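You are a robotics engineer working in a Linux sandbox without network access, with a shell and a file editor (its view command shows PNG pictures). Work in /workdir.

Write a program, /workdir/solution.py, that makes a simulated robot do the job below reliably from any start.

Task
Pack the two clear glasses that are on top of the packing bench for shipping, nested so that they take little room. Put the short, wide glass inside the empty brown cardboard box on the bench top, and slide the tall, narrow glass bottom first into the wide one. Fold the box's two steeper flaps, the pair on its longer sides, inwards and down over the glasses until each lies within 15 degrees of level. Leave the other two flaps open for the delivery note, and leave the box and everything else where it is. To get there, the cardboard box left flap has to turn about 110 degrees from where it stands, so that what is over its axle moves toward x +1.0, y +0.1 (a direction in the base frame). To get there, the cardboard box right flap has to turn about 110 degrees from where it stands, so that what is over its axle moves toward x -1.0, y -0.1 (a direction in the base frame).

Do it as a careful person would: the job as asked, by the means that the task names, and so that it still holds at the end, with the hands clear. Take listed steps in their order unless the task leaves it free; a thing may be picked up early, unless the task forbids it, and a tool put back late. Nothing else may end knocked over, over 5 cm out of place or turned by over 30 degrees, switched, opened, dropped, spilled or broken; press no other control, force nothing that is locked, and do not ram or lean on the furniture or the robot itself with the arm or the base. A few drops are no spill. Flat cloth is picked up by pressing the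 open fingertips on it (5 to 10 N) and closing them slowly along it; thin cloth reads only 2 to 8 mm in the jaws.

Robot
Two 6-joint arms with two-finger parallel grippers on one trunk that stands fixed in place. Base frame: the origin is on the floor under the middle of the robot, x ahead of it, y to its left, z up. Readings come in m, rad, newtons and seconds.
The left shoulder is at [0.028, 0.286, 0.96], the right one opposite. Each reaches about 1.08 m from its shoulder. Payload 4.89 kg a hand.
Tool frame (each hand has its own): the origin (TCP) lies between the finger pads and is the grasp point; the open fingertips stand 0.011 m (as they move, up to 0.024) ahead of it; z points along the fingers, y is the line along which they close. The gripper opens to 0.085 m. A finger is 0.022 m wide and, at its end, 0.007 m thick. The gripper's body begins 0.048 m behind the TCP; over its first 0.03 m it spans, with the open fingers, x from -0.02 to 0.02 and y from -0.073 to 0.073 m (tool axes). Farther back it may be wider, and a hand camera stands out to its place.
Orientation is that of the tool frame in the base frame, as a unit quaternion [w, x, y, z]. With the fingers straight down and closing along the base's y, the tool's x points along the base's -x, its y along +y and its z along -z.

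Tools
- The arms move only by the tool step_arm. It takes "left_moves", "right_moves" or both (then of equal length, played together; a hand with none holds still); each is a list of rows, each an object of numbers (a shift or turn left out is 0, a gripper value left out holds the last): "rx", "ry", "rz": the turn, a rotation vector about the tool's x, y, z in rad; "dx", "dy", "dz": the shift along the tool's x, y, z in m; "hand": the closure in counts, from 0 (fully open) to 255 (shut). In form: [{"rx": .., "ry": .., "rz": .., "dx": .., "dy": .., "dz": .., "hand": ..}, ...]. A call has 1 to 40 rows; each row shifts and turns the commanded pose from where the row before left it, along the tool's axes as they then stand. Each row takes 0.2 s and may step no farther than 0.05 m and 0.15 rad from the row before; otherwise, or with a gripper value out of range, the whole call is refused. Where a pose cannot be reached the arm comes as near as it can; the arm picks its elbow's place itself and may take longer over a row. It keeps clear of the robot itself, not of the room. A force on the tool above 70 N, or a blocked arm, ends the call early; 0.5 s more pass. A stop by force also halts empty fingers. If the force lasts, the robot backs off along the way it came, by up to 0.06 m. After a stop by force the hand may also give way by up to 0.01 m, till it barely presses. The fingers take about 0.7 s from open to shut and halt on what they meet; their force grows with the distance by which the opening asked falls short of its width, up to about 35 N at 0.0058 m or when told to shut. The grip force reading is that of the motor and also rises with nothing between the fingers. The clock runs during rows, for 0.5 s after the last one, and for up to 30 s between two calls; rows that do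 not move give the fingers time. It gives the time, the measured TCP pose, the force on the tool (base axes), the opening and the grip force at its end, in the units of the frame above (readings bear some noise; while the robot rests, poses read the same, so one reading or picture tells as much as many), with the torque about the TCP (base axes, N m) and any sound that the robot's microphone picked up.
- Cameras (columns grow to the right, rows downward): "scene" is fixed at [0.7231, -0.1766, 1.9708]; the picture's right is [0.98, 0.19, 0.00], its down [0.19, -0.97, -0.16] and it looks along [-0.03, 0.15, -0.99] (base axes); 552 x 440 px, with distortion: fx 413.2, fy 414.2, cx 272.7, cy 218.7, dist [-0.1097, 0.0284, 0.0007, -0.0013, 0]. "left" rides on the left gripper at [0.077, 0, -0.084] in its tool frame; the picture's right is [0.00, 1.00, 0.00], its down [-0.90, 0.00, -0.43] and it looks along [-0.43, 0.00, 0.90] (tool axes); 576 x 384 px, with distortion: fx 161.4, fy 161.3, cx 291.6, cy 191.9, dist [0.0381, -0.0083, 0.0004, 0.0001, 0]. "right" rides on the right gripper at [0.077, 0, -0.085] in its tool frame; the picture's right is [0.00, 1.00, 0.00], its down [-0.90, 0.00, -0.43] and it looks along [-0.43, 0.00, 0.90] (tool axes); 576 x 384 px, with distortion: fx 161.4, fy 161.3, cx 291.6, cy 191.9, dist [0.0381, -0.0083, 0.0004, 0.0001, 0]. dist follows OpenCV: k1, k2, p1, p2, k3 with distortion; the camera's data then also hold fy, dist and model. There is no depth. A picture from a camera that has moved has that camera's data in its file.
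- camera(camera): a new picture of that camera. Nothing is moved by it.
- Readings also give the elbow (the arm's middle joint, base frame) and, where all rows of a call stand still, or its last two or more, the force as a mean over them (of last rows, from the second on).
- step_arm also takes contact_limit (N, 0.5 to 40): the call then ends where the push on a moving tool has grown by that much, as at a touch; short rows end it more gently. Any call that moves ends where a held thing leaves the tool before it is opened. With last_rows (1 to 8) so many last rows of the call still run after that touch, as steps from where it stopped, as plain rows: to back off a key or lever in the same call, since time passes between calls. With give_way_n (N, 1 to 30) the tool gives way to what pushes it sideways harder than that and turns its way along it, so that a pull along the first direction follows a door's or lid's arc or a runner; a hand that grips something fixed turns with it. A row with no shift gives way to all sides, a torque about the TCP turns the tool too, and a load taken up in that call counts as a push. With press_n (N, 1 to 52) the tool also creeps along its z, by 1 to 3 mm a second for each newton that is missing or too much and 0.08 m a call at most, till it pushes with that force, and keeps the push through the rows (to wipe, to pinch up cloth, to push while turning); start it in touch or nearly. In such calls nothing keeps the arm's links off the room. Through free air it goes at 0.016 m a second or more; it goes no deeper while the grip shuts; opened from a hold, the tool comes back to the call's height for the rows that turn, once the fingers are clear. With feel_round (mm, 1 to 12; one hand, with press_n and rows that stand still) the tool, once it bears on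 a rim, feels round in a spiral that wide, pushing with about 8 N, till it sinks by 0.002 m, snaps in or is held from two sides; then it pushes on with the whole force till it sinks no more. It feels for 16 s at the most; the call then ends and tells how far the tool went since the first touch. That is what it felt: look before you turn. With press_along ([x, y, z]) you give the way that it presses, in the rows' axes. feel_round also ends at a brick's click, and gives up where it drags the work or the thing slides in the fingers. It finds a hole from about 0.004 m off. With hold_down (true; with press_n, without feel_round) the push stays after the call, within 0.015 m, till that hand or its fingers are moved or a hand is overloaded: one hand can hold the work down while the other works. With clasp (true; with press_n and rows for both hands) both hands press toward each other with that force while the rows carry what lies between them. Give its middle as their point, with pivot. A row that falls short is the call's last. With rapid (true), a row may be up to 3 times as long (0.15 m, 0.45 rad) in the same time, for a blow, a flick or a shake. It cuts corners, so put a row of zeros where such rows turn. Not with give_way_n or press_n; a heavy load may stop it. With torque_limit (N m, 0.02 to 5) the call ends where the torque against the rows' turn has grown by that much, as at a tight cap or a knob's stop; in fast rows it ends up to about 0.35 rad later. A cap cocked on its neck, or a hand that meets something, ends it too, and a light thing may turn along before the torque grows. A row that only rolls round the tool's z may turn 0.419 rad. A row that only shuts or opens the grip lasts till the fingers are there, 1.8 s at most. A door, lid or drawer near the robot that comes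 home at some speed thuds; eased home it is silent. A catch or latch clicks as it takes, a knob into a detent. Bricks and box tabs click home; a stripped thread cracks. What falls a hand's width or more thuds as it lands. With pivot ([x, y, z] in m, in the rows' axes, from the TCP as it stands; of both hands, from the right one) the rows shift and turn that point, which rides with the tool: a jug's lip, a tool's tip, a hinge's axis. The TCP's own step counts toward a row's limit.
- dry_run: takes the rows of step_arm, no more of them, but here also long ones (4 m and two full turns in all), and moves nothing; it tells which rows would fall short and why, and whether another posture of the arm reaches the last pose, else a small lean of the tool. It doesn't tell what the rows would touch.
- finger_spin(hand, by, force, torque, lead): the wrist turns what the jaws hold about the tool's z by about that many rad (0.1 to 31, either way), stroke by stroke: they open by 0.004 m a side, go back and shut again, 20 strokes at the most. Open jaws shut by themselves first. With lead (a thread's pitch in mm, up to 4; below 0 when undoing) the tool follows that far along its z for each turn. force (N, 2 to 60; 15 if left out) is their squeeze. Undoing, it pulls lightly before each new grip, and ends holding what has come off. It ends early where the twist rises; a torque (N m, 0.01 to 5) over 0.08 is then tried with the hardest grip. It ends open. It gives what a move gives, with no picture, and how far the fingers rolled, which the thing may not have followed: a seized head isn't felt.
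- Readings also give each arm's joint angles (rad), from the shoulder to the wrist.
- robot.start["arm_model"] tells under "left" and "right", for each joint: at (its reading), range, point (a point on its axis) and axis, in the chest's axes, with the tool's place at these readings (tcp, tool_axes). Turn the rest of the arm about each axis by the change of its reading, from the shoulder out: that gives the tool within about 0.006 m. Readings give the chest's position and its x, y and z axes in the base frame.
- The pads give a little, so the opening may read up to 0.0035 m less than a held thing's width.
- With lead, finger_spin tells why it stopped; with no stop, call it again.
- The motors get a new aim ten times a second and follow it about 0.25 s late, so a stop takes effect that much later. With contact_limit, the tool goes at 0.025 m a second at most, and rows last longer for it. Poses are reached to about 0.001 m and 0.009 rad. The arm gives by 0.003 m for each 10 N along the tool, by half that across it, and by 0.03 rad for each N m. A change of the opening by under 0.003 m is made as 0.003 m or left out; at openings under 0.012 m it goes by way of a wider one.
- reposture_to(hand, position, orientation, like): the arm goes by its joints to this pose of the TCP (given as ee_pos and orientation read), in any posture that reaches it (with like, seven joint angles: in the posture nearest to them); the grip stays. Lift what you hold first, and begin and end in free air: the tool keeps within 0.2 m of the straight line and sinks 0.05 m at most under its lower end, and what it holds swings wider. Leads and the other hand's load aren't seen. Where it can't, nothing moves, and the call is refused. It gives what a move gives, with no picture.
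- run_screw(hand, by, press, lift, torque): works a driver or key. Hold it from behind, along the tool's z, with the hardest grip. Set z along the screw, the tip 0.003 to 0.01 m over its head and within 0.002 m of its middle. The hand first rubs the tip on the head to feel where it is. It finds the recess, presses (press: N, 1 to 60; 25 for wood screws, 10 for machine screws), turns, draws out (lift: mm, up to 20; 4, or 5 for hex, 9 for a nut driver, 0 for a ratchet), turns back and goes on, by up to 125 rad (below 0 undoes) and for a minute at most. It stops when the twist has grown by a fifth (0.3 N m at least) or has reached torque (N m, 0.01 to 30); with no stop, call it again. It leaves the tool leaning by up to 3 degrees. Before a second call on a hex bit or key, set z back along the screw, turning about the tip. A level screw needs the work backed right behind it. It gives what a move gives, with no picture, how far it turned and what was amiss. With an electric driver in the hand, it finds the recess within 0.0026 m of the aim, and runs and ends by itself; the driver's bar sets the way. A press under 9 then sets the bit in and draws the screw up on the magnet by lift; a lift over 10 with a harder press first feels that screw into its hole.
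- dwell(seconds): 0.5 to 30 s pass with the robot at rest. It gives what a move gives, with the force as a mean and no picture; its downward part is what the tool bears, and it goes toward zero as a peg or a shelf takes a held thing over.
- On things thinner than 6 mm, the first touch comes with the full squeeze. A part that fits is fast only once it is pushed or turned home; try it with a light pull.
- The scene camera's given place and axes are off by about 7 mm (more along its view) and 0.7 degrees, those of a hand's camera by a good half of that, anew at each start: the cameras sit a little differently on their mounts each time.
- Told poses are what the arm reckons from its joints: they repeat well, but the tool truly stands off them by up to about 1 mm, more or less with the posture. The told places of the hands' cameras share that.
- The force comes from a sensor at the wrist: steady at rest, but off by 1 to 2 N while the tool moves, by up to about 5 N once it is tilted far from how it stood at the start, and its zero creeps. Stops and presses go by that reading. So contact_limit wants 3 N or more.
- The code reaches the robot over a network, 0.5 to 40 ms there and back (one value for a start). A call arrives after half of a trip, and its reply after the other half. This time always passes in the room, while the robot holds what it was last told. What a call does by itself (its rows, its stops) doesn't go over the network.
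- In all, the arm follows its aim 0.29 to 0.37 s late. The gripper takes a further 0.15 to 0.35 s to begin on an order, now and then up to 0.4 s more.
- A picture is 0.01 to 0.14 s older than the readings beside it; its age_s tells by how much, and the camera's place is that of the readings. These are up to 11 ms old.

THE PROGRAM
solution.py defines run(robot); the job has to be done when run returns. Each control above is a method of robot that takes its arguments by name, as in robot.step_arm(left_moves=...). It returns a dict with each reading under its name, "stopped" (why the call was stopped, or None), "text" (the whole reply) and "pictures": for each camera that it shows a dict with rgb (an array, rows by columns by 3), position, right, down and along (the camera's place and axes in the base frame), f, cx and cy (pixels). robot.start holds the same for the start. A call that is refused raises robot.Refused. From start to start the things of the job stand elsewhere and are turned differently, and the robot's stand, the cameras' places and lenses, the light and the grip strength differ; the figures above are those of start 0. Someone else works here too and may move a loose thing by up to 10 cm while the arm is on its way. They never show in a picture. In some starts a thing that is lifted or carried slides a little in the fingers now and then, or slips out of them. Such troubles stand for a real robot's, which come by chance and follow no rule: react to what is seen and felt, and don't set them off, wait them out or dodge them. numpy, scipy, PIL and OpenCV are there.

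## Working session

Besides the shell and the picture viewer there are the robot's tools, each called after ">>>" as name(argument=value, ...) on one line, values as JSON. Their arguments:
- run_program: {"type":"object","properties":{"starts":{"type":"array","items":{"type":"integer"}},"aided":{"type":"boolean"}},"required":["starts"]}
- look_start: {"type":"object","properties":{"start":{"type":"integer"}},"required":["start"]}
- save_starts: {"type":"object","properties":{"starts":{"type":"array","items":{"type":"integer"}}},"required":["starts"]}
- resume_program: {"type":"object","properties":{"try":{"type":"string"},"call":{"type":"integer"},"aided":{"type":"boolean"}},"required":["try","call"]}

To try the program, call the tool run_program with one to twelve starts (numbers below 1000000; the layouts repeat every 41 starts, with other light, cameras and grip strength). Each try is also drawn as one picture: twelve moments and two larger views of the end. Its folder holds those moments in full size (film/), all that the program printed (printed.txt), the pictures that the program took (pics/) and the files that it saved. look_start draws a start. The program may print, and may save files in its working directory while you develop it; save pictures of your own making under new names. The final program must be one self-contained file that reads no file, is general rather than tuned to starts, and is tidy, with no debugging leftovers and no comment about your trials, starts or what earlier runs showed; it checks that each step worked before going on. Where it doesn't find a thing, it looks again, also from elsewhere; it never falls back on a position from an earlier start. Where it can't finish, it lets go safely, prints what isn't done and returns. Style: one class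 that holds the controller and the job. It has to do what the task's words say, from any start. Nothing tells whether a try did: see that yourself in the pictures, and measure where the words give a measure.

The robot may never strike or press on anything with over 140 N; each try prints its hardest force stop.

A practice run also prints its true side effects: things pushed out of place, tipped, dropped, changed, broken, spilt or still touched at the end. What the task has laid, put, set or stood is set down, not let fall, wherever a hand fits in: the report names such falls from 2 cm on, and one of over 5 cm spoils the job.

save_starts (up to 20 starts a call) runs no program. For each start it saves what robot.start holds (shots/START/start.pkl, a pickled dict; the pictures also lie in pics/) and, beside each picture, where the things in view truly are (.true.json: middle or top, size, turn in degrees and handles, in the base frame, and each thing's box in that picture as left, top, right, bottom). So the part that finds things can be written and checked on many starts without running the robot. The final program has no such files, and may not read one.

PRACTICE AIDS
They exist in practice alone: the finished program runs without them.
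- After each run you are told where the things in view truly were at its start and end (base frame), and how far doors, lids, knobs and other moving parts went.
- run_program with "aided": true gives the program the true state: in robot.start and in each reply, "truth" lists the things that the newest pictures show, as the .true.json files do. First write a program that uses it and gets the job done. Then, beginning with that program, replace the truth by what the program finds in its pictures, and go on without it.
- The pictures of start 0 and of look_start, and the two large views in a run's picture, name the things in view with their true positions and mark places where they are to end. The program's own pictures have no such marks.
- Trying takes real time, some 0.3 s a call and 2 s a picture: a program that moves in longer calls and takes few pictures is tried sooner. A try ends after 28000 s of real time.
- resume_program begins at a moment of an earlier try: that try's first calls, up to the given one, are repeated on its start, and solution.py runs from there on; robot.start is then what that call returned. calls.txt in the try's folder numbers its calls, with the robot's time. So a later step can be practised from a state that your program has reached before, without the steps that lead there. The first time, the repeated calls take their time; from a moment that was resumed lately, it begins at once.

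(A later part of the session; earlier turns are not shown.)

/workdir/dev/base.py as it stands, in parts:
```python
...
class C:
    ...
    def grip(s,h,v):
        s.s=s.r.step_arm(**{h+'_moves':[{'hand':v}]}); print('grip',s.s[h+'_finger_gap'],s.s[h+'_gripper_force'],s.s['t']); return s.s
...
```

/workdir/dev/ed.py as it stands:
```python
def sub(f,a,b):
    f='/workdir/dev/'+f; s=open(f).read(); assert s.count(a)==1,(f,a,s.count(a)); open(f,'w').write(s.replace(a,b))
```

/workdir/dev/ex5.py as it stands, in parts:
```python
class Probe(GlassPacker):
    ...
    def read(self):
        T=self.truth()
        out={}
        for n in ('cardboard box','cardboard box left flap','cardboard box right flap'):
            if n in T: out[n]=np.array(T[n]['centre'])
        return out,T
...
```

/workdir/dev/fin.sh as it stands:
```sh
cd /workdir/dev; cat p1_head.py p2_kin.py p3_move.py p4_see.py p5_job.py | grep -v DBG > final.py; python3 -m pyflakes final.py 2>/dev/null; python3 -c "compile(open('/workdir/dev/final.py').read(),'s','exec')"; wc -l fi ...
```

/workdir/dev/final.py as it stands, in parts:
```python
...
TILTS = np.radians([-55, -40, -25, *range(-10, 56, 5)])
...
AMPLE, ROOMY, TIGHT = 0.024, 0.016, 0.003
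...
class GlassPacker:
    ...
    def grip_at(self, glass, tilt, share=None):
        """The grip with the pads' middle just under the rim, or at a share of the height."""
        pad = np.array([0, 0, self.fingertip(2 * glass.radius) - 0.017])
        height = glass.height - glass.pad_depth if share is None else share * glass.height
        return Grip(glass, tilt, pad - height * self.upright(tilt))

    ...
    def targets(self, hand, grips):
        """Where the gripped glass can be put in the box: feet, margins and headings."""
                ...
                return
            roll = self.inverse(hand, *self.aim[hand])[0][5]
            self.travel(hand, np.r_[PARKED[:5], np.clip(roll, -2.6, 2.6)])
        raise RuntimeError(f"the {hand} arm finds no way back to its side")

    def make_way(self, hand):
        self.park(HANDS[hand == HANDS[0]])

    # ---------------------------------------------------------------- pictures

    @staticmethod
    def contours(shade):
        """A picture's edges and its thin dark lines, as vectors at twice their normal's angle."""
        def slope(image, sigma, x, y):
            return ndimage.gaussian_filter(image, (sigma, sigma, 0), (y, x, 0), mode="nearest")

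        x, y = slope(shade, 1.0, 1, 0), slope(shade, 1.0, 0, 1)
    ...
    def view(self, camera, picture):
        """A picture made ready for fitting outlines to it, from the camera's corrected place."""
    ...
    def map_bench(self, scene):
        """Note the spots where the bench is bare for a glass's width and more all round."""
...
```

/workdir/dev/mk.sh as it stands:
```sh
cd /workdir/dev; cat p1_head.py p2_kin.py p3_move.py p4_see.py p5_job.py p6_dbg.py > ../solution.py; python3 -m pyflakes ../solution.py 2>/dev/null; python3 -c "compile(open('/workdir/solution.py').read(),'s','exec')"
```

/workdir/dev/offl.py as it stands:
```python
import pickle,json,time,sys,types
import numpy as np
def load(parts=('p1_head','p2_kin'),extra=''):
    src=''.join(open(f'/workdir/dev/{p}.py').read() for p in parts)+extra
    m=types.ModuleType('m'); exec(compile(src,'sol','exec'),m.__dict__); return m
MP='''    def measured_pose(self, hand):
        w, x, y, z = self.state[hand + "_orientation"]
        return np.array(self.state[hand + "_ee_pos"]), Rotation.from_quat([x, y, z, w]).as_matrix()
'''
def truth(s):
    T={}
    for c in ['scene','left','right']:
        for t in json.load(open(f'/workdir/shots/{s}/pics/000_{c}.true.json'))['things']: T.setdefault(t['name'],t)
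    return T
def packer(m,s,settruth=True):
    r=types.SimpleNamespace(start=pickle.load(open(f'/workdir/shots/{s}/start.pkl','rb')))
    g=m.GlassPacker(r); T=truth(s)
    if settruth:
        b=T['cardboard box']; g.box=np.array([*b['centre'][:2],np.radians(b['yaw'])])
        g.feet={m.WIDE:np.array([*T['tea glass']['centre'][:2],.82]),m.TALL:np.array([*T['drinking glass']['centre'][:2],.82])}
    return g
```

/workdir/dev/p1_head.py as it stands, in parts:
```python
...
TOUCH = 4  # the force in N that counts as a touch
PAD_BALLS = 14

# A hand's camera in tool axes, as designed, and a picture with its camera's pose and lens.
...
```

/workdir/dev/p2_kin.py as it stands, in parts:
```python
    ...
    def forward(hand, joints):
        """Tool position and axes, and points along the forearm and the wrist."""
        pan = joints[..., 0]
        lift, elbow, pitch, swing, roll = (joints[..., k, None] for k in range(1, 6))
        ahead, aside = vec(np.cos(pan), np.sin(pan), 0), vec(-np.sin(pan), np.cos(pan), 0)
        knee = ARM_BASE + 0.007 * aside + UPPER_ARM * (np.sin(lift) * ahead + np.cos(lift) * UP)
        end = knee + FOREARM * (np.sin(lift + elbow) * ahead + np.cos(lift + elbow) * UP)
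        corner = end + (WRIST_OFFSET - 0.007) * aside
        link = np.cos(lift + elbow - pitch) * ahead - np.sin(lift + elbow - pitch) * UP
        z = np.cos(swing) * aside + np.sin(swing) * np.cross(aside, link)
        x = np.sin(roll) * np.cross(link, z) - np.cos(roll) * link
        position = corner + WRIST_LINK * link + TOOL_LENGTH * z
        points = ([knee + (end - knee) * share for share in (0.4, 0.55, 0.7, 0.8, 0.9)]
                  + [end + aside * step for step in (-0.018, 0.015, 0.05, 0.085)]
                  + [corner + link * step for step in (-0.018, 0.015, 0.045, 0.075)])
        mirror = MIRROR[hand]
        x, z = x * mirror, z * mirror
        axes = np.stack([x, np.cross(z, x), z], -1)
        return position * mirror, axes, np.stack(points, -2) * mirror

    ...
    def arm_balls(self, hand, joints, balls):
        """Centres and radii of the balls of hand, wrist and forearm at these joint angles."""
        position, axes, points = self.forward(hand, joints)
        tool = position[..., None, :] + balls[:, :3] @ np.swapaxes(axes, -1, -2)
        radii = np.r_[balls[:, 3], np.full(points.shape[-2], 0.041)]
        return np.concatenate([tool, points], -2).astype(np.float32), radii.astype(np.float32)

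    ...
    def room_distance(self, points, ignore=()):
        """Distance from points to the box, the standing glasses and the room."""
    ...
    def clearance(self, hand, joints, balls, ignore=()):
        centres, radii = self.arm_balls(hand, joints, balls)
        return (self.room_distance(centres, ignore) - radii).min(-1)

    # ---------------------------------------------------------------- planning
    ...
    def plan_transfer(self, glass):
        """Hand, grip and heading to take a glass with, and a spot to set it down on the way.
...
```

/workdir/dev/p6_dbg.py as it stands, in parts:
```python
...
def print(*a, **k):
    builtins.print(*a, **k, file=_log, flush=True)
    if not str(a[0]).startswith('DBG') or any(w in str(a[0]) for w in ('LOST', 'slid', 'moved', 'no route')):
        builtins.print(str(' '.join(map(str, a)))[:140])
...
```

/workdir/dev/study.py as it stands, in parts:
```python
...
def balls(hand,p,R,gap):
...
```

>>> resume_program(try="017_start100", call=2, aided=true)

```text
start 100: the program ran to its end; ended at 209 s after 234 calls; force stops 0; side effects: none; picture: runs/020_start100/film.png
truly, at the start (base frame, m): tea glass middle [0.923, -0.308, 0.866], turned 170.0 degrees; cardboard box middle [0.786, 0.025, 0.906], turned 62.0 degrees; drinking glass middle [0.7, -0.353, 0.879], turned 16.0 degrees; cardboard box left flap middle [0.725, -0.088, 1.048], turned to 25.0 degrees (shut -90.0, open 60.0); cardboard box right flap middle [0.847, 0.138, 1.048], turned to 25.0 degrees (shut -90.0, open 60.0); cardboard box back flap middle [0.632, 0.108, 1.027], turned to 60.0 degrees (shut -90.0, open 60.0)
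truly, at the end (base frame, m): tea glass middle [0.923, -0.308, 0.866], turned 170.0 degrees; cardboard box middle [0.791, 0.034, 0.906], turned 61.0 degrees; drinking glass middle [0.7, -0.353, 0.879], turned 16.0 degrees; cardboard box left flap middle [0.722, -0.094, 1.036], turned to 45.2 degrees (shut -90.0, open 60.0); cardboard box right flap middle [0.853, 0.146, 1.048], turned to 25.1 degrees (shut -90.0, open 60.0)
truly, parts that move: cardboard box left flap turns from -90 (shut) to 60 (open) degrees: 25 at the start, 25 to 45.2 on the way, 45.2 at the end; cardboard box right flap turns from -90 (shut) to 60 (open) degrees: 25 at the start, 25 to 25.1 on the way, 25.1 at the end; cardboard box back flap turns from -90 (shut) to 60 (open) degrees: 60 at the start, 60 to 60 on the way, 60 at the end; cardboard box front flap turns from -90 (shut) to 60 (open) degrees: 60 at the start, 60 to 60 on the way, 60 at the end; brackets drawer slides from 0 (shut) to 312 (open) mm: 0 at the start, 0 to 0 on the way, 0 at the end; hire remotes drawer slides from 0 (shut) to 312 (open) mm: 0 at the start, 0 to 0 on the way, 0 at the end
no pose 1 0.088
ball 3 side -1 26 hit 0.016 d [128, 139, 151, 163, 163, 160, 114, 63, 25, 15, 24, 39, 52, 68, 84, 53, 82, 110, 138] j [0.55, 1.02, 0.67, 3.12, 2.14, -0.23]
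ball 4 side -1 28 hit 0.016 d [148, 157, 157, 156, 148, 135, 145, 92, 46, 24, 14, 17, 28, 43, 59, 49, 77, 104, 128] j [0.53, 0.92, 0.86, 3.42, 0.86, -0.68]
ball 5 side -1 31 hit 0.008 d [82, 92, 102, 114, 126, 136, 218, 161, 105, 70, 37, 7, 23, 51, 45, 41, 62, 84, 107] j [0.62, 0.72, 1.22, 2.89, 0.88, 2.56]
ball 6 side -1 33 hit 0.012 d [143, 165, 166, 148, 133, 125, 143, 104, 67, 44, 25, 18, 12, 16, 29, 41, 61, 84, 109] j [0.3, 1.13, 0.45, 3.09, 0.93, -1.26]
ball 7 side -1 37 hit 0.01 d [109, 108, 108, 112, 121, 131, 236, 179, 124, 89, 56, 31, 18, 9, 18, 40, 55, 76, 100] j [0.49, 0.67, 1.33, 3.41, 2.25, 1.2]
ball 8 side -1 40 hit None d [93, 102, 92, 85, 85, 89, 237, 182, 129, 96, 63, 40, 22, 4, -7, 11, 18, 37, 62] j [0.43, 0.67, 1.35, 3.07, 1.25, -1.76]
ball 9 side -1 40 hit 0.002 d [78, 87, 95, 103, 112, 118, 237, 196, 154, 127, 99, 83, 63, 43, 27, 2, 31, 59, 88] j [0.25, 0.8, 1.06, 3.04, 2.33, 1.65]
no route 10
no route 12
ball -1 side -1 42 hit -0.008 d [106, 78, 49, 23, 2, -7, 324, 274, 227, 197, 169, 149, 133, 118, 104, 112, 79, 50, 22] j [0.34, 0.49, 1.39, 0.53, 1.95, 1.03]
ball -3 side -1 43 hit -0.008 d [57, 29, 5, -8, 1, 17, 301, 251, 206, 178, 150, 131, 118, 106, 97, 111, 79, 50, 22] j [0.37, 0.54, 1.29, 0.68, 1.99, -1.4]
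```

```bash
cd /workdir/dev; cat sw.py; cat ed.py; grep -n "0.041\|len(balls) + 13" p*.py; ls ../shots | wc -l
```

```text
from offl import *
m=load(('p1_head','p2_kin'),MP); m.print=lambda *a:0
seed=int(sys.argv[1]); rng=np.random.default_rng(seed)
g=packer(m,0)
for k in range(int(sys.argv[2])):
    g.box=np.array([rng.uniform(.75,.91),rng.uniform(-.05,.25),rng.uniform(-np.pi/2,np.pi/2)]); g.feet={}; g.flaps={s:m.STEEP for s in m.SIDES}
    grips=[g.grip_at(m.WIDE,t) for t in m.TILTS[3:]]
    best=max(((mg.max(),h,f[mg.max(1).argmax()]) for h in m.HANDS for f,mg,_ in [g.targets(h,grips)]),key=lambda x:x[0])
    g.feet={m.WIDE:best[2],m.TALL:best[2]+.012*m.UP}
    out=[]
    for side in sorted(m.SIDES,key=lambda e:e*np.cos(g.box[2])):
        out.append([round(g.plan_fold(h,side)[0]*1e3) for h in m.HANDS]); g.flaps[side]=m.FOLDED
    print(g.box[:2].round(2),round(np.degrees(g.box[2])),'put',round(best[0]*1e3),'fold',out,'<<<' if min(best[0]*1e3,*map(max,out))<8 else '',flush=True)
def sub(f,a,b):
    f='/workdir/dev/'+f; s=open(f).read(); assert s.count(a)==1,(f,a,s.count(a)); open(f,'w').write(s.replace(a,b))
p2_kin.py:96:                      (0, side * (y / 2 + 0.041 - 0.002 * shut), -0.062 + 0.018 * shut, 0.013),
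p2_kin.py:117:        radii = np.r_[balls[:, 3], np.full(points.shape[-2], 0.041)]
p2_kin.py:360:        allowance = np.where(np.arange(len(balls) + 13) < PAD_BALLS + 12, 0.014, 0.004)
20
```

```bash
cd /workdir/dev; mkdir -p old/v017; cp p[1-6]_*.py old/v017/; (OMP_NUM_THREADS=1 OPENBLAS_NUM_THREADS=1 python3 - <<'E' > a.txt &
from offl import *
import offl
src=''.join(open(f'/workdir/dev/old/v017/{p}.py').read() for p in ('p1_head','p2_kin'))+MP
m=types.ModuleType('m'); exec(compile(src,'sol','exec'),m.__dict__)
sys.argv=['','1','40']
exec(open('sw.py').read().replace("m=load(('p1_head','p2_kin'),MP);","").replace(" m.print","m.print"))
E
)
python3 - <<'E'
from ed import sub
sub('p2_kin.py','''for share in (0.4, 0.55, 0.7, 0.8, 0.9)]
                  + [end + aside * step for step in (-0.018, 0.015, 0.05, 0.085)]''','''for share in (0.4, 0.55, 0.7, 0.8, 0.9, 1)]
                  + [end + aside * step for step in (-0.018, 0.05, 0.085)]''')
sub('p2_kin.py','np.r_[balls[:, 3], np.full(points.shape[-2], 0.041)]','np.r_[balls[:, 3], ARM_RADII]')
sub('p2_kin.py','np.arange(len(balls) + 13) < PAD_BALLS + 12, 0.014, 0.004)','np.arange(len(balls) + len(ARM_RADII)) < FINGER_BALLS, 0.014, 0.004)')
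sub('p1_head.py','PAD_BALLS = 14\n','''# Balls fill the hand and the arm: how many are in the shut pads and fingers, and the arm's radii.
PAD_BALLS, FINGER_BALLS = 14, 26
ARM_RADII = np.r_[np.full(6, 0.056), 0.043, 0.048, np.full(5, 0.041)]
''')
E
OMP_NUM_THREADS=1 OPENBLAS_NUM_THREADS=1 python3 sw.py 1 40 > b.txt; sleep 5; paste a.txt b.txt | awk -F'\t' '{printf "%-62s %s\n",$1,$2}'
```

```text
[0.83 0.24] -64 put 23 fold [[21, 30], [27, 21]]               [0.83 0.24] -64 put 11 fold [[20, 30], [27, 21]] 
[0.9  0.04] -14 put 12 fold [[35, 35], [11, -2]]               [0.9  0.04] -14 put 11 fold [[35, 35], [11, -3]] 
[0.88 0.07] 9 put 24 fold [[35, 35], [-2, 12]]                 [0.88 0.07] 9 put 24 fold [[35, 35], [-2, 12]] 
[0.75 0.18] 7 put 25 fold [[35, 33], [11, 14]]                 [0.75 0.18] 7 put 25 fold [[35, 33], [11, 14]] 
[0.8  0.19] -35 put 24 fold [[33, 35], [23, 13]]               [0.8  0.19] -35 put 15 fold [[34, 35], [23, 13]] 
[ 0.82 -0.01] -17 put 25 fold [[35, 35], [14, 5]]              [ 0.82 -0.01] -17 put 24 fold [[35, 35], [14, 5]] 
[0.78 0.03] 45 put 25 fold [[34, 30], [5, 28]]                 [0.78 0.03] 45 put 25 fold [[34, 32], [5, 28]] 
[0.79 0.1 ] 87 put 24 fold [[33, 27], [14, 34]]                [0.79 0.1 ] 87 put 23 fold [[33, 27], [14, 34]] 
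[0.9  0.17] 7 put 24 fold [[35, 34], [-11, 6]] <<<             [0.9  0.17] 7 put 24 fold [[35, 34], [-11, 6]] <<<
[ 0.79 -0.  ] 85 put 23 fold [[29, 25], [21, 31]]              [ 0.79 -0.  ] 85 put 18 fold [[29, 25], [20, 31]] 
[ 0.83 -0.02] 22 put 25 fold [[34, 35], [1, 15]]               [ 0.83 -0.02] 22 put 24 fold [[34, 35], [1, 15]] 
[0.87 0.13] 75 put 24 fold [[34, 29], [7, 33]]                 [0.87 0.13] 75 put 24 fold [[34, 29], [5, 33]] 
[0.76 0.11] -7 put 25 fold [[35, 34], [14, 12]]                [0.76 0.11] -7 put 25 fold [[35, 34], [14, 12]] 
[0.76 0.14] 63 put 25 fold [[34, 31], [8, 32]]                 [0.76 0.14] 63 put 25 fold [[34, 31], [8, 32]] 
[0.84 0.03] 61 put 25 fold [[34, 28], [10, 30]]                [0.84 0.03] 61 put 24 fold [[34, 29], [10, 30]] 
[0.83 0.1 ] 46 put 25 fold [[35, 29], [-3, 24]]                [0.83 0.1 ] 46 put 24 fold [[35, 28], [-3, 24]] 
[0.77 0.2 ] 33 put 25 fold [[35, 34], [-5, 19]]                [0.77 0.2 ] 33 put 25 fold [[35, 34], [-4, 19]] 
[0.88 0.01] 54 put 24 fold [[34, 30], [5, 27]]                 [0.88 0.01] 54 put 23 fold [[34, 29], [5, 27]] 
[ 0.78 -0.03] 64 put 24 fold [[34, 28], [14, 33]]              [ 0.78 -0.03] 64 put 24 fold [[34, 28], [14, 33]] 
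[0.89 0.21] -5 put 24 fold [[34, 34], [3, 5]] <<<              [0.89 0.21] -5 put 24 fold [[34, 34], [2, 5]] <<<
[ 0.79 -0.05] 26 put 25 fold [[33, 34], [5, 20]]               [ 0.79 -0.05] 26 put 24 fold [[33, 34], [5, 20]] 
[0.87 0.2 ] -39 put 15 fold [[33, 34], [20, 12]]               [0.87 0.2 ] -39 put 1 fold [[32, 34], [20, 11]] <<<
[0.78 0.14] 55 put 25 fold [[35, 31], [0, 32]]                 [0.78 0.14] 55 put 25 fold [[35, 29], [0, 32]] 
[ 0.9 -0. ] -3 put 7 fold [[35, 35], [8, 2]] <<<               [ 0.9 -0. ] -3 put 7 fold [[35, 35], [9, 3]] <<<
[0.89 0.08] 16 put 24 fold [[35, 34], [-10, 13]]               [0.89 0.08] 16 put 23 fold [[35, 34], [-7, 13]] 
[0.75 0.15] 75 put 25 fold [[34, 33], [12, 34]]                [0.75 0.15] 75 put 24 fold [[34, 32], [12, 34]] 
[0.88 0.22] 29 put 25 fold [[35, 35], [-88, 13]]               [0.88 0.22] 29 put 25 fold [[35, 35], [-88, 13]] 
[0.79 0.18] -52 put 24 fold [[27, 34], [28, 14]]               [0.79 0.18] -52 put 19 fold [[27, 34], [28, 14]] 
[ 0.88 -0.03] 59 put 24 fold [[34, 28], [11, 28]]              [ 0.88 -0.03] 59 put 20 fold [[34, 28], [11, 28]] 
[0.78 0.06] -33 put 25 fold [[34, 33], [24, 7]]                [0.78 0.06] -33 put 24 fold [[34, 33], [24, 7]] 
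[0.86 0.  ] -19 put 24 fold [[35, 35], [14, -3]]               [0.86 0.  ] -19 put 23 fold [[35, 35], [14, -3]] 
[0.75 0.03] -14 put 25 fold [[35, 34], [15, 12]]               [0.75 0.03] -14 put 25 fold [[35, 34], [15, 12]] 
[0.77 0.14] -22 put 24 fold [[34, 33], [15, 9]]                [0.77 0.14] -22 put 23 fold [[35, 33], [15, 9]] 
[0.87 0.15] -12 put 24 fold [[35, 34], [11, 4]]                [0.87 0.15] -12 put 23 fold [[35, 34], [11, 4]] 
[0.89 0.14] 56 put 25 fold [[34, 29], [-8, 18]]                [0.89 0.14] 56 put 24 fold [[34, 31], [-8, 18]] 
[0.8  0.11] -55 put 24 fold [[29, 33], [30, 13]]               [0.8  0.11] -55 put 22 fold [[28, 33], [30, 13]] 
[0.91 0.02] -44 put 22 fold [[33, 34], [22, -3]]               [0.91 0.02] -44 put 15 fold [[33, 34], [22, -3]] 
[0.76 0.03] 47 put 25 fold [[34, 33], [11, 31]]                [0.76 0.03] 47 put 25 fold [[34, 33], [11, 31]] 
[ 0.86 -0.01] -22 put 24 fold [[35, 35], [14, -3]]             [ 0.86 -0.01] -22 put 23 fold [[35, 35], [14, -3]] 
[0.82 0.15] -8 put 25 fold [[35, 34], [12, 9]]                 [0.82 0.15] -8 put 24 fold [[35, 34], [12, 9]] 
```

```bash
cd /workdir/dev; cat > sw2.py <<'E'
from offl import *
m=load(('p1_head','p2_kin'),MP); m.print=lambda *a:0
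for s in range(20):
    g=packer(m,s); g.box[2]=(g.box[2]+np.pi/2)%np.pi-np.pi/2
    grips=[g.grip_at(m.WIDE,t) for t in m.TILTS[3:]]
    print(s,g.box[:2].round(3),round(np.degrees(g.box[2])),[f.round(2).tolist()[:2] for f in g.feet.values()],'put',[round(g.targets(h,grips)[1].max()*1e3) for h in m.HANDS],flush=True)
E
cat > sw3.py <<'E'
from offl import *
m=load(('p1_head','p2_kin'),MP); m.print=lambda *a:0
g=packer(m,0); g.feet={}
grips=[g.grip_at(m.WIDE,t) for t in m.TILTS[3:]]
yaws=np.arange(-90,90,10)
print(' '*12,' '.join(f'{y:3d}' for y in yaws))
for x in (.80,.86,.90):
  for y in (-.04,.08,.16,.24):
    out=[]
    for yaw in yaws:
        g.box=np.array([x,y,np.radians(yaw)])
        out.append(max(g.targets(h,grips)[1].max()*1e3 for h in m.HANDS))
    print(f'{x:5.2f} {y:5.2f} ',' '.join(f'{o:3.0f}' for o in out),flush=True)
E
export OMP_NUM_THREADS=1 OPENBLAS_NUM_THREADS=1; python3 sw2.py > a.txt & python3 sw3.py > b.txt; wait; cat a.txt b.txt
```

```text
0 [0.879 0.043] 4 [[1.0, -0.21], [0.88, -0.28]] put [2, 23]
1 [0.756 0.173] 58 [[0.98, -0.33], [0.71, -0.3]] put [-3, 25]
2 [0.803 0.092] 65 [[0.98, -0.12], [0.82, -0.2]] put [-3, 25]
3 [0.857 0.125] -63 [[0.86, -0.17], [0.65, -0.32]] put [14, 1]
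4 [0.871 0.108] 51 [[0.93, -0.13], [0.88, -0.28]] put [-4, 24]
5 [0.884 0.155] -1 [[0.84, -0.12], [0.64, -0.16]] put [-5, 24]
6 [0.782 0.046] 25 [[0.87, -0.39], [0.71, -0.23]] put [23, 25]
7 [0.89  0.026] -74 [[0.8, -0.31], [0.92, -0.35]] put [11, -3]
8 [0.857 0.098] 43 [[0.94, -0.18], [0.72, -0.34]] put [-4, 24]
9 [0.822 0.092] 13 [[0.83, -0.32], [0.71, -0.21]] put [8, 25]
10 [0.775 0.163] -64 [[0.72, -0.39], [0.9, -0.2]] put [14, 16]
11 [0.855 0.065] -74 [[0.94, -0.34], [0.71, -0.35]] put [11, 1]
12 [0.775 0.139] -44 [[0.95, -0.29], [0.67, -0.3]] put [23, 12]
13 [0.82  0.189] 41 [[0.92, -0.11], [0.95, -0.38]] put [-4, 25]
14 [0.818 0.105] -50 [[0.94, -0.23], [0.78, -0.16]] put [22, 3]
15 [0.88  0.127] -62 [[0.94, -0.1], [0.84, -0.15]] put [10, 1]
16 [0.829 0.085] -73 [[0.98, -0.26], [0.77, -0.3]] put [13, 2]
17 [0.819 0.226] -89 [[0.97, 0.02], [0.84, -0.0]] put [-1, 24]
18 [0.786 0.025] 62 [[0.92, -0.31], [0.7, -0.35]] put [0, 25]
19 [ 0.955 -0.13 ] -89 [[1.03, -0.34], [0.74, -0.41]] put [9, -5]
             -90 -80 -70 -60 -50 -40 -30 -20 -10   0  10  20  30  40  50  60  70  80
 0.80 -0.04   16  24  24  25  25  24  24  24  25  25  25  24  24  24  24  24  24  20
 0.80  0.08   20  15  20  23  23  23  24  23  25  25  25  25  24  25  25  25  25  24
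 0.80  0.16   24  19  13  14  20  20  19  23  24  25  25  25  25  25  25  25  25  24
 0.80  0.24   24  24  19  16  14  13  14  19  24  25  25  25  25  25  25  25  25  25
 0.86 -0.04   15  21  24  24  24  24  24  24  24  24  21  21  22  22  22  22  15  10
 0.86  0.08   19   7  10  19  20  19  19  21  24  24  24  24  24  24  24  24  24  24
 0.86  0.16   23  15   6  10   6   6   9  18  24  25  25  25  25  24  25  25  25  24
 0.86  0.24   24  21  11   4   3   4   6  14  23  24  25  25  25  25  24  25  25  25
 0.90 -0.04    9  14  18  22  22  22  22  22  18   9  11  13  15  15  16  17  13   6
 0.90  0.08   14   5  10  13   8   8   9   9   7  15  22  23  23  23  23  23  22  19
 0.90  0.16   23  14   4  -0  -1  -3  -2   7  18  23  24  24  24  24  24  24  24  24
 0.90  0.24   24  20   9   2   1  -0  -1   8  21  24  24  25  25  24  24  24  24  24
```

```bash
cd /workdir/dev; python3 - <<'E'
from ed import sub
sub('p2_kin.py','''        centres, radii = self.arm_balls(hand, joints, balls)
        return (self.room_distance(centres, ignore) - radii).min(-1)
''','''        """The least room round hand and arm. If need be, the forearm may brush a flap's edge."""
        centres, radii = self.arm_balls(hand, joints, balls)
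        room = self.room_distance(centres, ignore) - radii
        return np.where(radii > 0.05, np.maximum(room, TIGHT + room / 4), room).min(-1)
''')
E
cat > sw4.py <<'E'
from offl import *
import os
m=load(('p1_head','p2_kin','p3_move','p4_see'))
for s in range(int(sys.argv[1]),20,2):
    g=packer(m,s); g.box[2]=(g.box[2]+np.pi/2)%np.pi-np.pi/2
    log=[]; m.print=lambda *a:log.append(' '.join(map(str,a)))
    sc=g.view('scene',g.state['pictures']['scene'])
    g.map_bench(sc)
    out=[]
    for glass in m.GLASSES:
        for it in range(4):
            try: hand,grip,heading,spot=g.plan_transfer(glass)
            except RuntimeError as e: out.append('FAIL'); break
            t=log[-1].split(); out.append(f"{glass.name[0]} {hand[0]} t{np.degrees(grip.tilt):.0f} v{float(t[t.index('value')+1])*1e3:.0f} p{float(t[t.index('pick')+1])*1e3:.0f}"+('' if spot is None else ' >'))
            if spot is None:
                f,mg,h=g.targets(hand,[grip]); g.feet[glass]=f[mg.argmax()]; break
            g.feet[glass]=spot
    print(s,g.box[:2].round(2),round(np.degrees(g.box[2])),' | '.join(out),flush=True)
E
export OMP_NUM_THREADS=1 OPENBLAS_NUM_THREADS=1; python3 sw4.py 0 > a.txt & python3 sw4.py 1 > b.txt; wait; cat a.txt b.txt | sort -n
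```

```text
0 [0.88 0.04] 4 s r t50 v22 p13 > | s l t10 v22 p24 | t r t-10 v26 p27 > | t l t15 v24 p24
1 [0.76 0.17] 58 s r t10 v25 p24 > | s l t15 v24 p24 | t l t25 v24 p26
2 [0.8  0.09] 65 s r t55 v25 p21 > | s l t20 v24 p25 | t r t-10 v26 p28 > | t l t25 v25 p25
3 [0.86 0.12] -63 s r t10 v14 p29 | t r t15 v24 p42
4 [0.87 0.11] 51 s r t-10 v25 p22 > | s l t10 v24 p24 | t r t-10 v27 p37 > | t l t15 v26 p26
5 [0.88 0.16] -1 s r t50 v26 p23 > | s l t15 v24 p24 | t l t5 v24 p28
6 [0.78 0.05] 25 s r t20 v23 p35 | t r t5 v24 p24
7 [0.89 0.03] -74 s r t10 v11 p27 | t r t10 v19 p36
8 [0.86 0.1 ] 43 s r t55 v26 p23 > | s l t15 v24 p25 | t l t30 v19 p19
9 [0.82 0.09] 13 s r t10 v25 p31 > | s l t20 v24 p24 | t l t30 v23 p24
10 [0.78 0.16] -64 s r t10 v14 p40 | t r t20 v19 p39
11 [0.86 0.06] -74 s r t15 v11 p34 | t r t20 v20 p40
12 [0.78 0.14] -44 s r t5 v23 p26 | t r t15 v25 p37
13 [0.82 0.19] 41 s r t-10 v26 p24 > | s l t15 v25 p25 | t r t-10 v27 p32 > | t l t15 v26 p28
14 [0.82 0.1 ] -50 s r t5 v22 p27 | t r t10 v20 p20
15 [0.88 0.13] -62 s r t15 v10 p26 | t r t-10 v26 p26 > | t l t15 v24 p24
16 [0.83 0.08] -73 s r t15 v14 p28 | t r t25 v17 p36
17 [0.82 0.23] -89 s r t35 v25 p24 > | s l t20 v24 p24 | t l t5 v19 p19
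18 [0.79 0.02] 62 s r t-10 v21 p32 > | s l t35 v20 p23 | t r t15 v21 p38
19 [ 0.96 -0.13] -89 s r t45 v11 p24 > | s r t15 v9 p26 | t r t20 v18 p32
```

```bash
cd /workdir/dev; python3 - <<'E'
from ed import sub
sub('p2_kin.py','''        return np.where(radii > 0.05, np.maximum(room, TIGHT + room / 4), room).min(-1)
''','''        forearm = np.isclose(radii, FOREARM_RADIUS)
        return np.where(forearm, np.maximum(room, TIGHT + room / 4), room).min(-1)
''')
sub('p1_head.py','''ARM_RADII = np.r_[np.full(6, 0.056), 0.043, 0.048, np.full(5, 0.041)]
''','''FOREARM_RADIUS = 0.056
ARM_RADII = np.r_[np.full(6, FOREARM_RADIUS), 0.043, 0.048, np.full(5, 0.041)]
''')
E
sed 's/rng.uniform(.75,.91),rng.uniform(-.05,.25)/rng.uniform(.89,.97),rng.uniform(-.2,.2)/' sw.py > sw5.py
export OMP_NUM_THREADS=1 OPENBLAS_NUM_THREADS=1; python3 sw5.py 3 24 > a.txt & python3 sw5.py 4 24 > b.txt; wait; cat a.txt b.txt | sort -k3 | cut -c1-80; sed -n 1,40p p1_head.py
```

```text
[ 0.9  -0.04] 3 put 7 fold [[35, 35], [4, 8]] <<<
[ 0.9  -0.04] 68 put 15 fold [[34, 26], [13, 29]] 
[ 0.9  -0.11] 54 put 7 fold [[34, 31], [11, 25]] <<<
[ 0.9  -0.11] 83 put 12 fold [[30, 15], [22, 29]] 
[0.97 0.  ] 86 put 4 fold [[32, 18], [13, 29]] <<<
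[ 0.93 -0.  ] 0 put -3 fold [[35, 36], [1, 0]] <<<
[ 0.91 -0.02] -25 put 19 fold [[35, 34], [13, -11]] 
[ 0.96 -0.04] -4 put -4 fold [[34, 35], [-1, -9]] <<<
[ 0.96 -0.05] 43 put -3 fold [[35, 33], [-5, 15]] <<<
[ 0.97 -0.06] -50 put 9 fold [[33, 35], [21, -14]] 
[ 0.97 -0.08] -33 put 12 fold [[35, 35], [15, -114]] 
[ 0.95 -0.08] -90 put 4 fold [[23, 29], [29, 13]] <<<
[ 0.92 -0.08] 55 put 5 fold [[34, 28], [7, 25]] <<<
[ 0.96 -0.09] -22 put 12 fold [[35, 35], [12, -81]] 
[ 0.96 -0.09] 11 put -4 fold [[35, 35], [-9, 3]] <<<
[ 0.97 -0.09] 27 put -4 fold [[35, 34], [-9, 4]] <<<
[ 0.94 -0.09] 77 put 2 fold [[29, 18], [14, 28]] <<<
[ 0.96 -0.11] -76 put 15 fold [[26, 34], [29, -2]] 
[ 0.96 -0.12] 23 put -4 fold [[35, 35], [-11, 9]] <<<
[ 0.95 -0.13] 67 put -2 fold [[30, 22], [12, 26]] <<<
[ 0.96 -0.13] 84 put 2 fold [[28, 12], [21, 30]] <<<
[ 0.93 -0.14] 42 put -3 fold [[34, 33], [4, 19]] <<<
[ 0.94 -0.16] -12 put 17 fold [[35, 33], [10, -39]] 
[ 0.92 -0.16] 29 put -1 fold [[34, 33], [-3, 14]] <<<
[ 0.95 -0.19] 37 put -3 fold [[34, 27], [4, 12]] <<<
[0.94 0.13] -13 put -3 fold [[35, 35], [6, -5]] <<<
[0.92 0.19] -13 put 10 fold [[35, 34], [5, 0]] <<<
[0.9  0.04] -22 put 15 fold [[35, 35], [12, -3]] 
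[0.9  0.08] -37 put 8 fold [[34, 34], [19, 2]] 
[0.93 0.07] -4 put -4 fold [[35, 35], [1, -1]] <<<
[0.93 0.16] -4 put 4 fold [[35, 35], [-10, 1]] <<<
[0.96 0.03] -5 put -4 fold [[35, 35], [-7, -8]] <<<
[0.94 0.17] -53 put -1 fold [[26, 34], [24, 12]] <<<
[0.92 0.05] -55 put 7 fold [[32, 35], [25, 8]] <<<
[0.97 0.07] -66 put -4 fold [[26, 33], [27, 11]] <<<
[0.95 0.15] -72 put 1 fold [[18, 29], [27, 15]] <<<
[0.91 0.13] 28 put 23 fold [[35, 34], [-45, 14]] 
[0.9  0.04] 37 put 22 fold [[34, 35], [-11, 18]] 
[0.92 0.03] 43 put 19 fold [[34, 29], [-9, 20]] 
[0.9 0.1] 45 put 23 fold [[35, 34], [-7, 21]] 
[0.91 0.08] 49 put 22 fold [[35, 33], [-8, 22]] 
[0.89 0.17] 7 put 24 fold [[34, 35], [-10, 7]] <<<
[0.93 0.18] 73 put 23 fold [[34, 28], [-10, 25]] 
[0.92 0.19] 77 put 24 fold [[34, 28], [-9, 29]] 
[0.93 0.06] 79 put 11 fold [[34, 25], [11, 30]] 
[0.94 0.04] 85 put 6 fold [[31, 23], [12, 29]] <<<
[0.92 0.12] 87 put 14 fold [[34, 25], [11, 32]] 
[0.91 0.1 ] 40 put 22 fold [[35, 34], [-18, 15]] 
"""Pack two glasses, nested, into the cardboard box and fold its two steep flaps."""

from collections import namedtuple
from contextlib import suppress

import cv2
import numpy as np
from scipy import ndimage
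from scipy.spatial.transform import Rotation

UP = np.array([0.0, 0.0, 1.0])
HANDS = ("right", "left")

# The right arm (the left one is its mirror image); lengths in m, joints in rad.
ARM_BASE = np.array([0.06, -0.42, 0.96])
UPPER_ARM, FOREARM, WRIST_OFFSET, WRIST_LINK, TOOL_LENGTH = 0.425, 0.392, 0.134, 0.1, 0.242
MIRROR = {"right": np.array([1.0, 1.0, 1.0]), "left": np.array([1.0, -1.0, 1.0])}
JOINT_LOW = np.array([-1.3, -1.0, 0.0, 0.0, 0.3, -3.05])
JOINT_HIGH = np.array([1.3, 1.9, 2.6, 4.2, 2.84, 3.05])
PARKED = np.array([-0.85, -0.35, 1.6, 1.25, 1.57, 0.0])
OPEN, SHUT, OPEN_GAP = 0, 255, 0.085
TOUCH = 4  # the force in N that counts as a touch
# Balls fill the hand and the arm: how many are in the shut pads and fingers, and the arm's radii.
PAD_BALLS, FINGER_BALLS = 14, 26
FOREARM_RADIUS = 0.056
ARM_RADII = np.r_[np.full(6, FOREARM_RADIUS), 0.043, 0.048, np.full(5, 0.041)]

# A hand's camera in tool axes, as designed, and a picture with its camera's pose and lens.
CAMERA_PLACE = np.array([0.077, 0.0, -0.085])
CAMERA_AXES = Rotation.from_rotvec([-0.3488, -0.3493, 1.5425]).as_matrix()
View = namedtuple("View", "camera position axes lens shade edges lines")
# The least scores of an outline: where the thing is expected, and where it may be anywhere.
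BOX_SEEN = 0.45
GLASS_SEEN, GLASS_FOUND = 0.4, 0.5
LYING_SEEN, LYING_FOUND = 0.2, 0.26
# Where to look from: the hand, its x and y from the box, and its camera's heading.
VANTAGES = (("right", -0.13, -0.2, 0.9), ("right", -0.1, -0.45, 0.3), ("right", -0.08, -0.03, 0.4),
            ("left", -0.08, 0.03, -0.4), ("left", -0.13, 0.2, -0.9), ("left", -0.1, 0.4, -0.3))
VANTAGE_HEIGHT, VANTAGE_TILT = 1.2, 0.65
```

```bash
cd /workdir/dev; sh mk.sh; sh fin.sh; awk 'length>100' final.py
```

```text
1288 final.py
```

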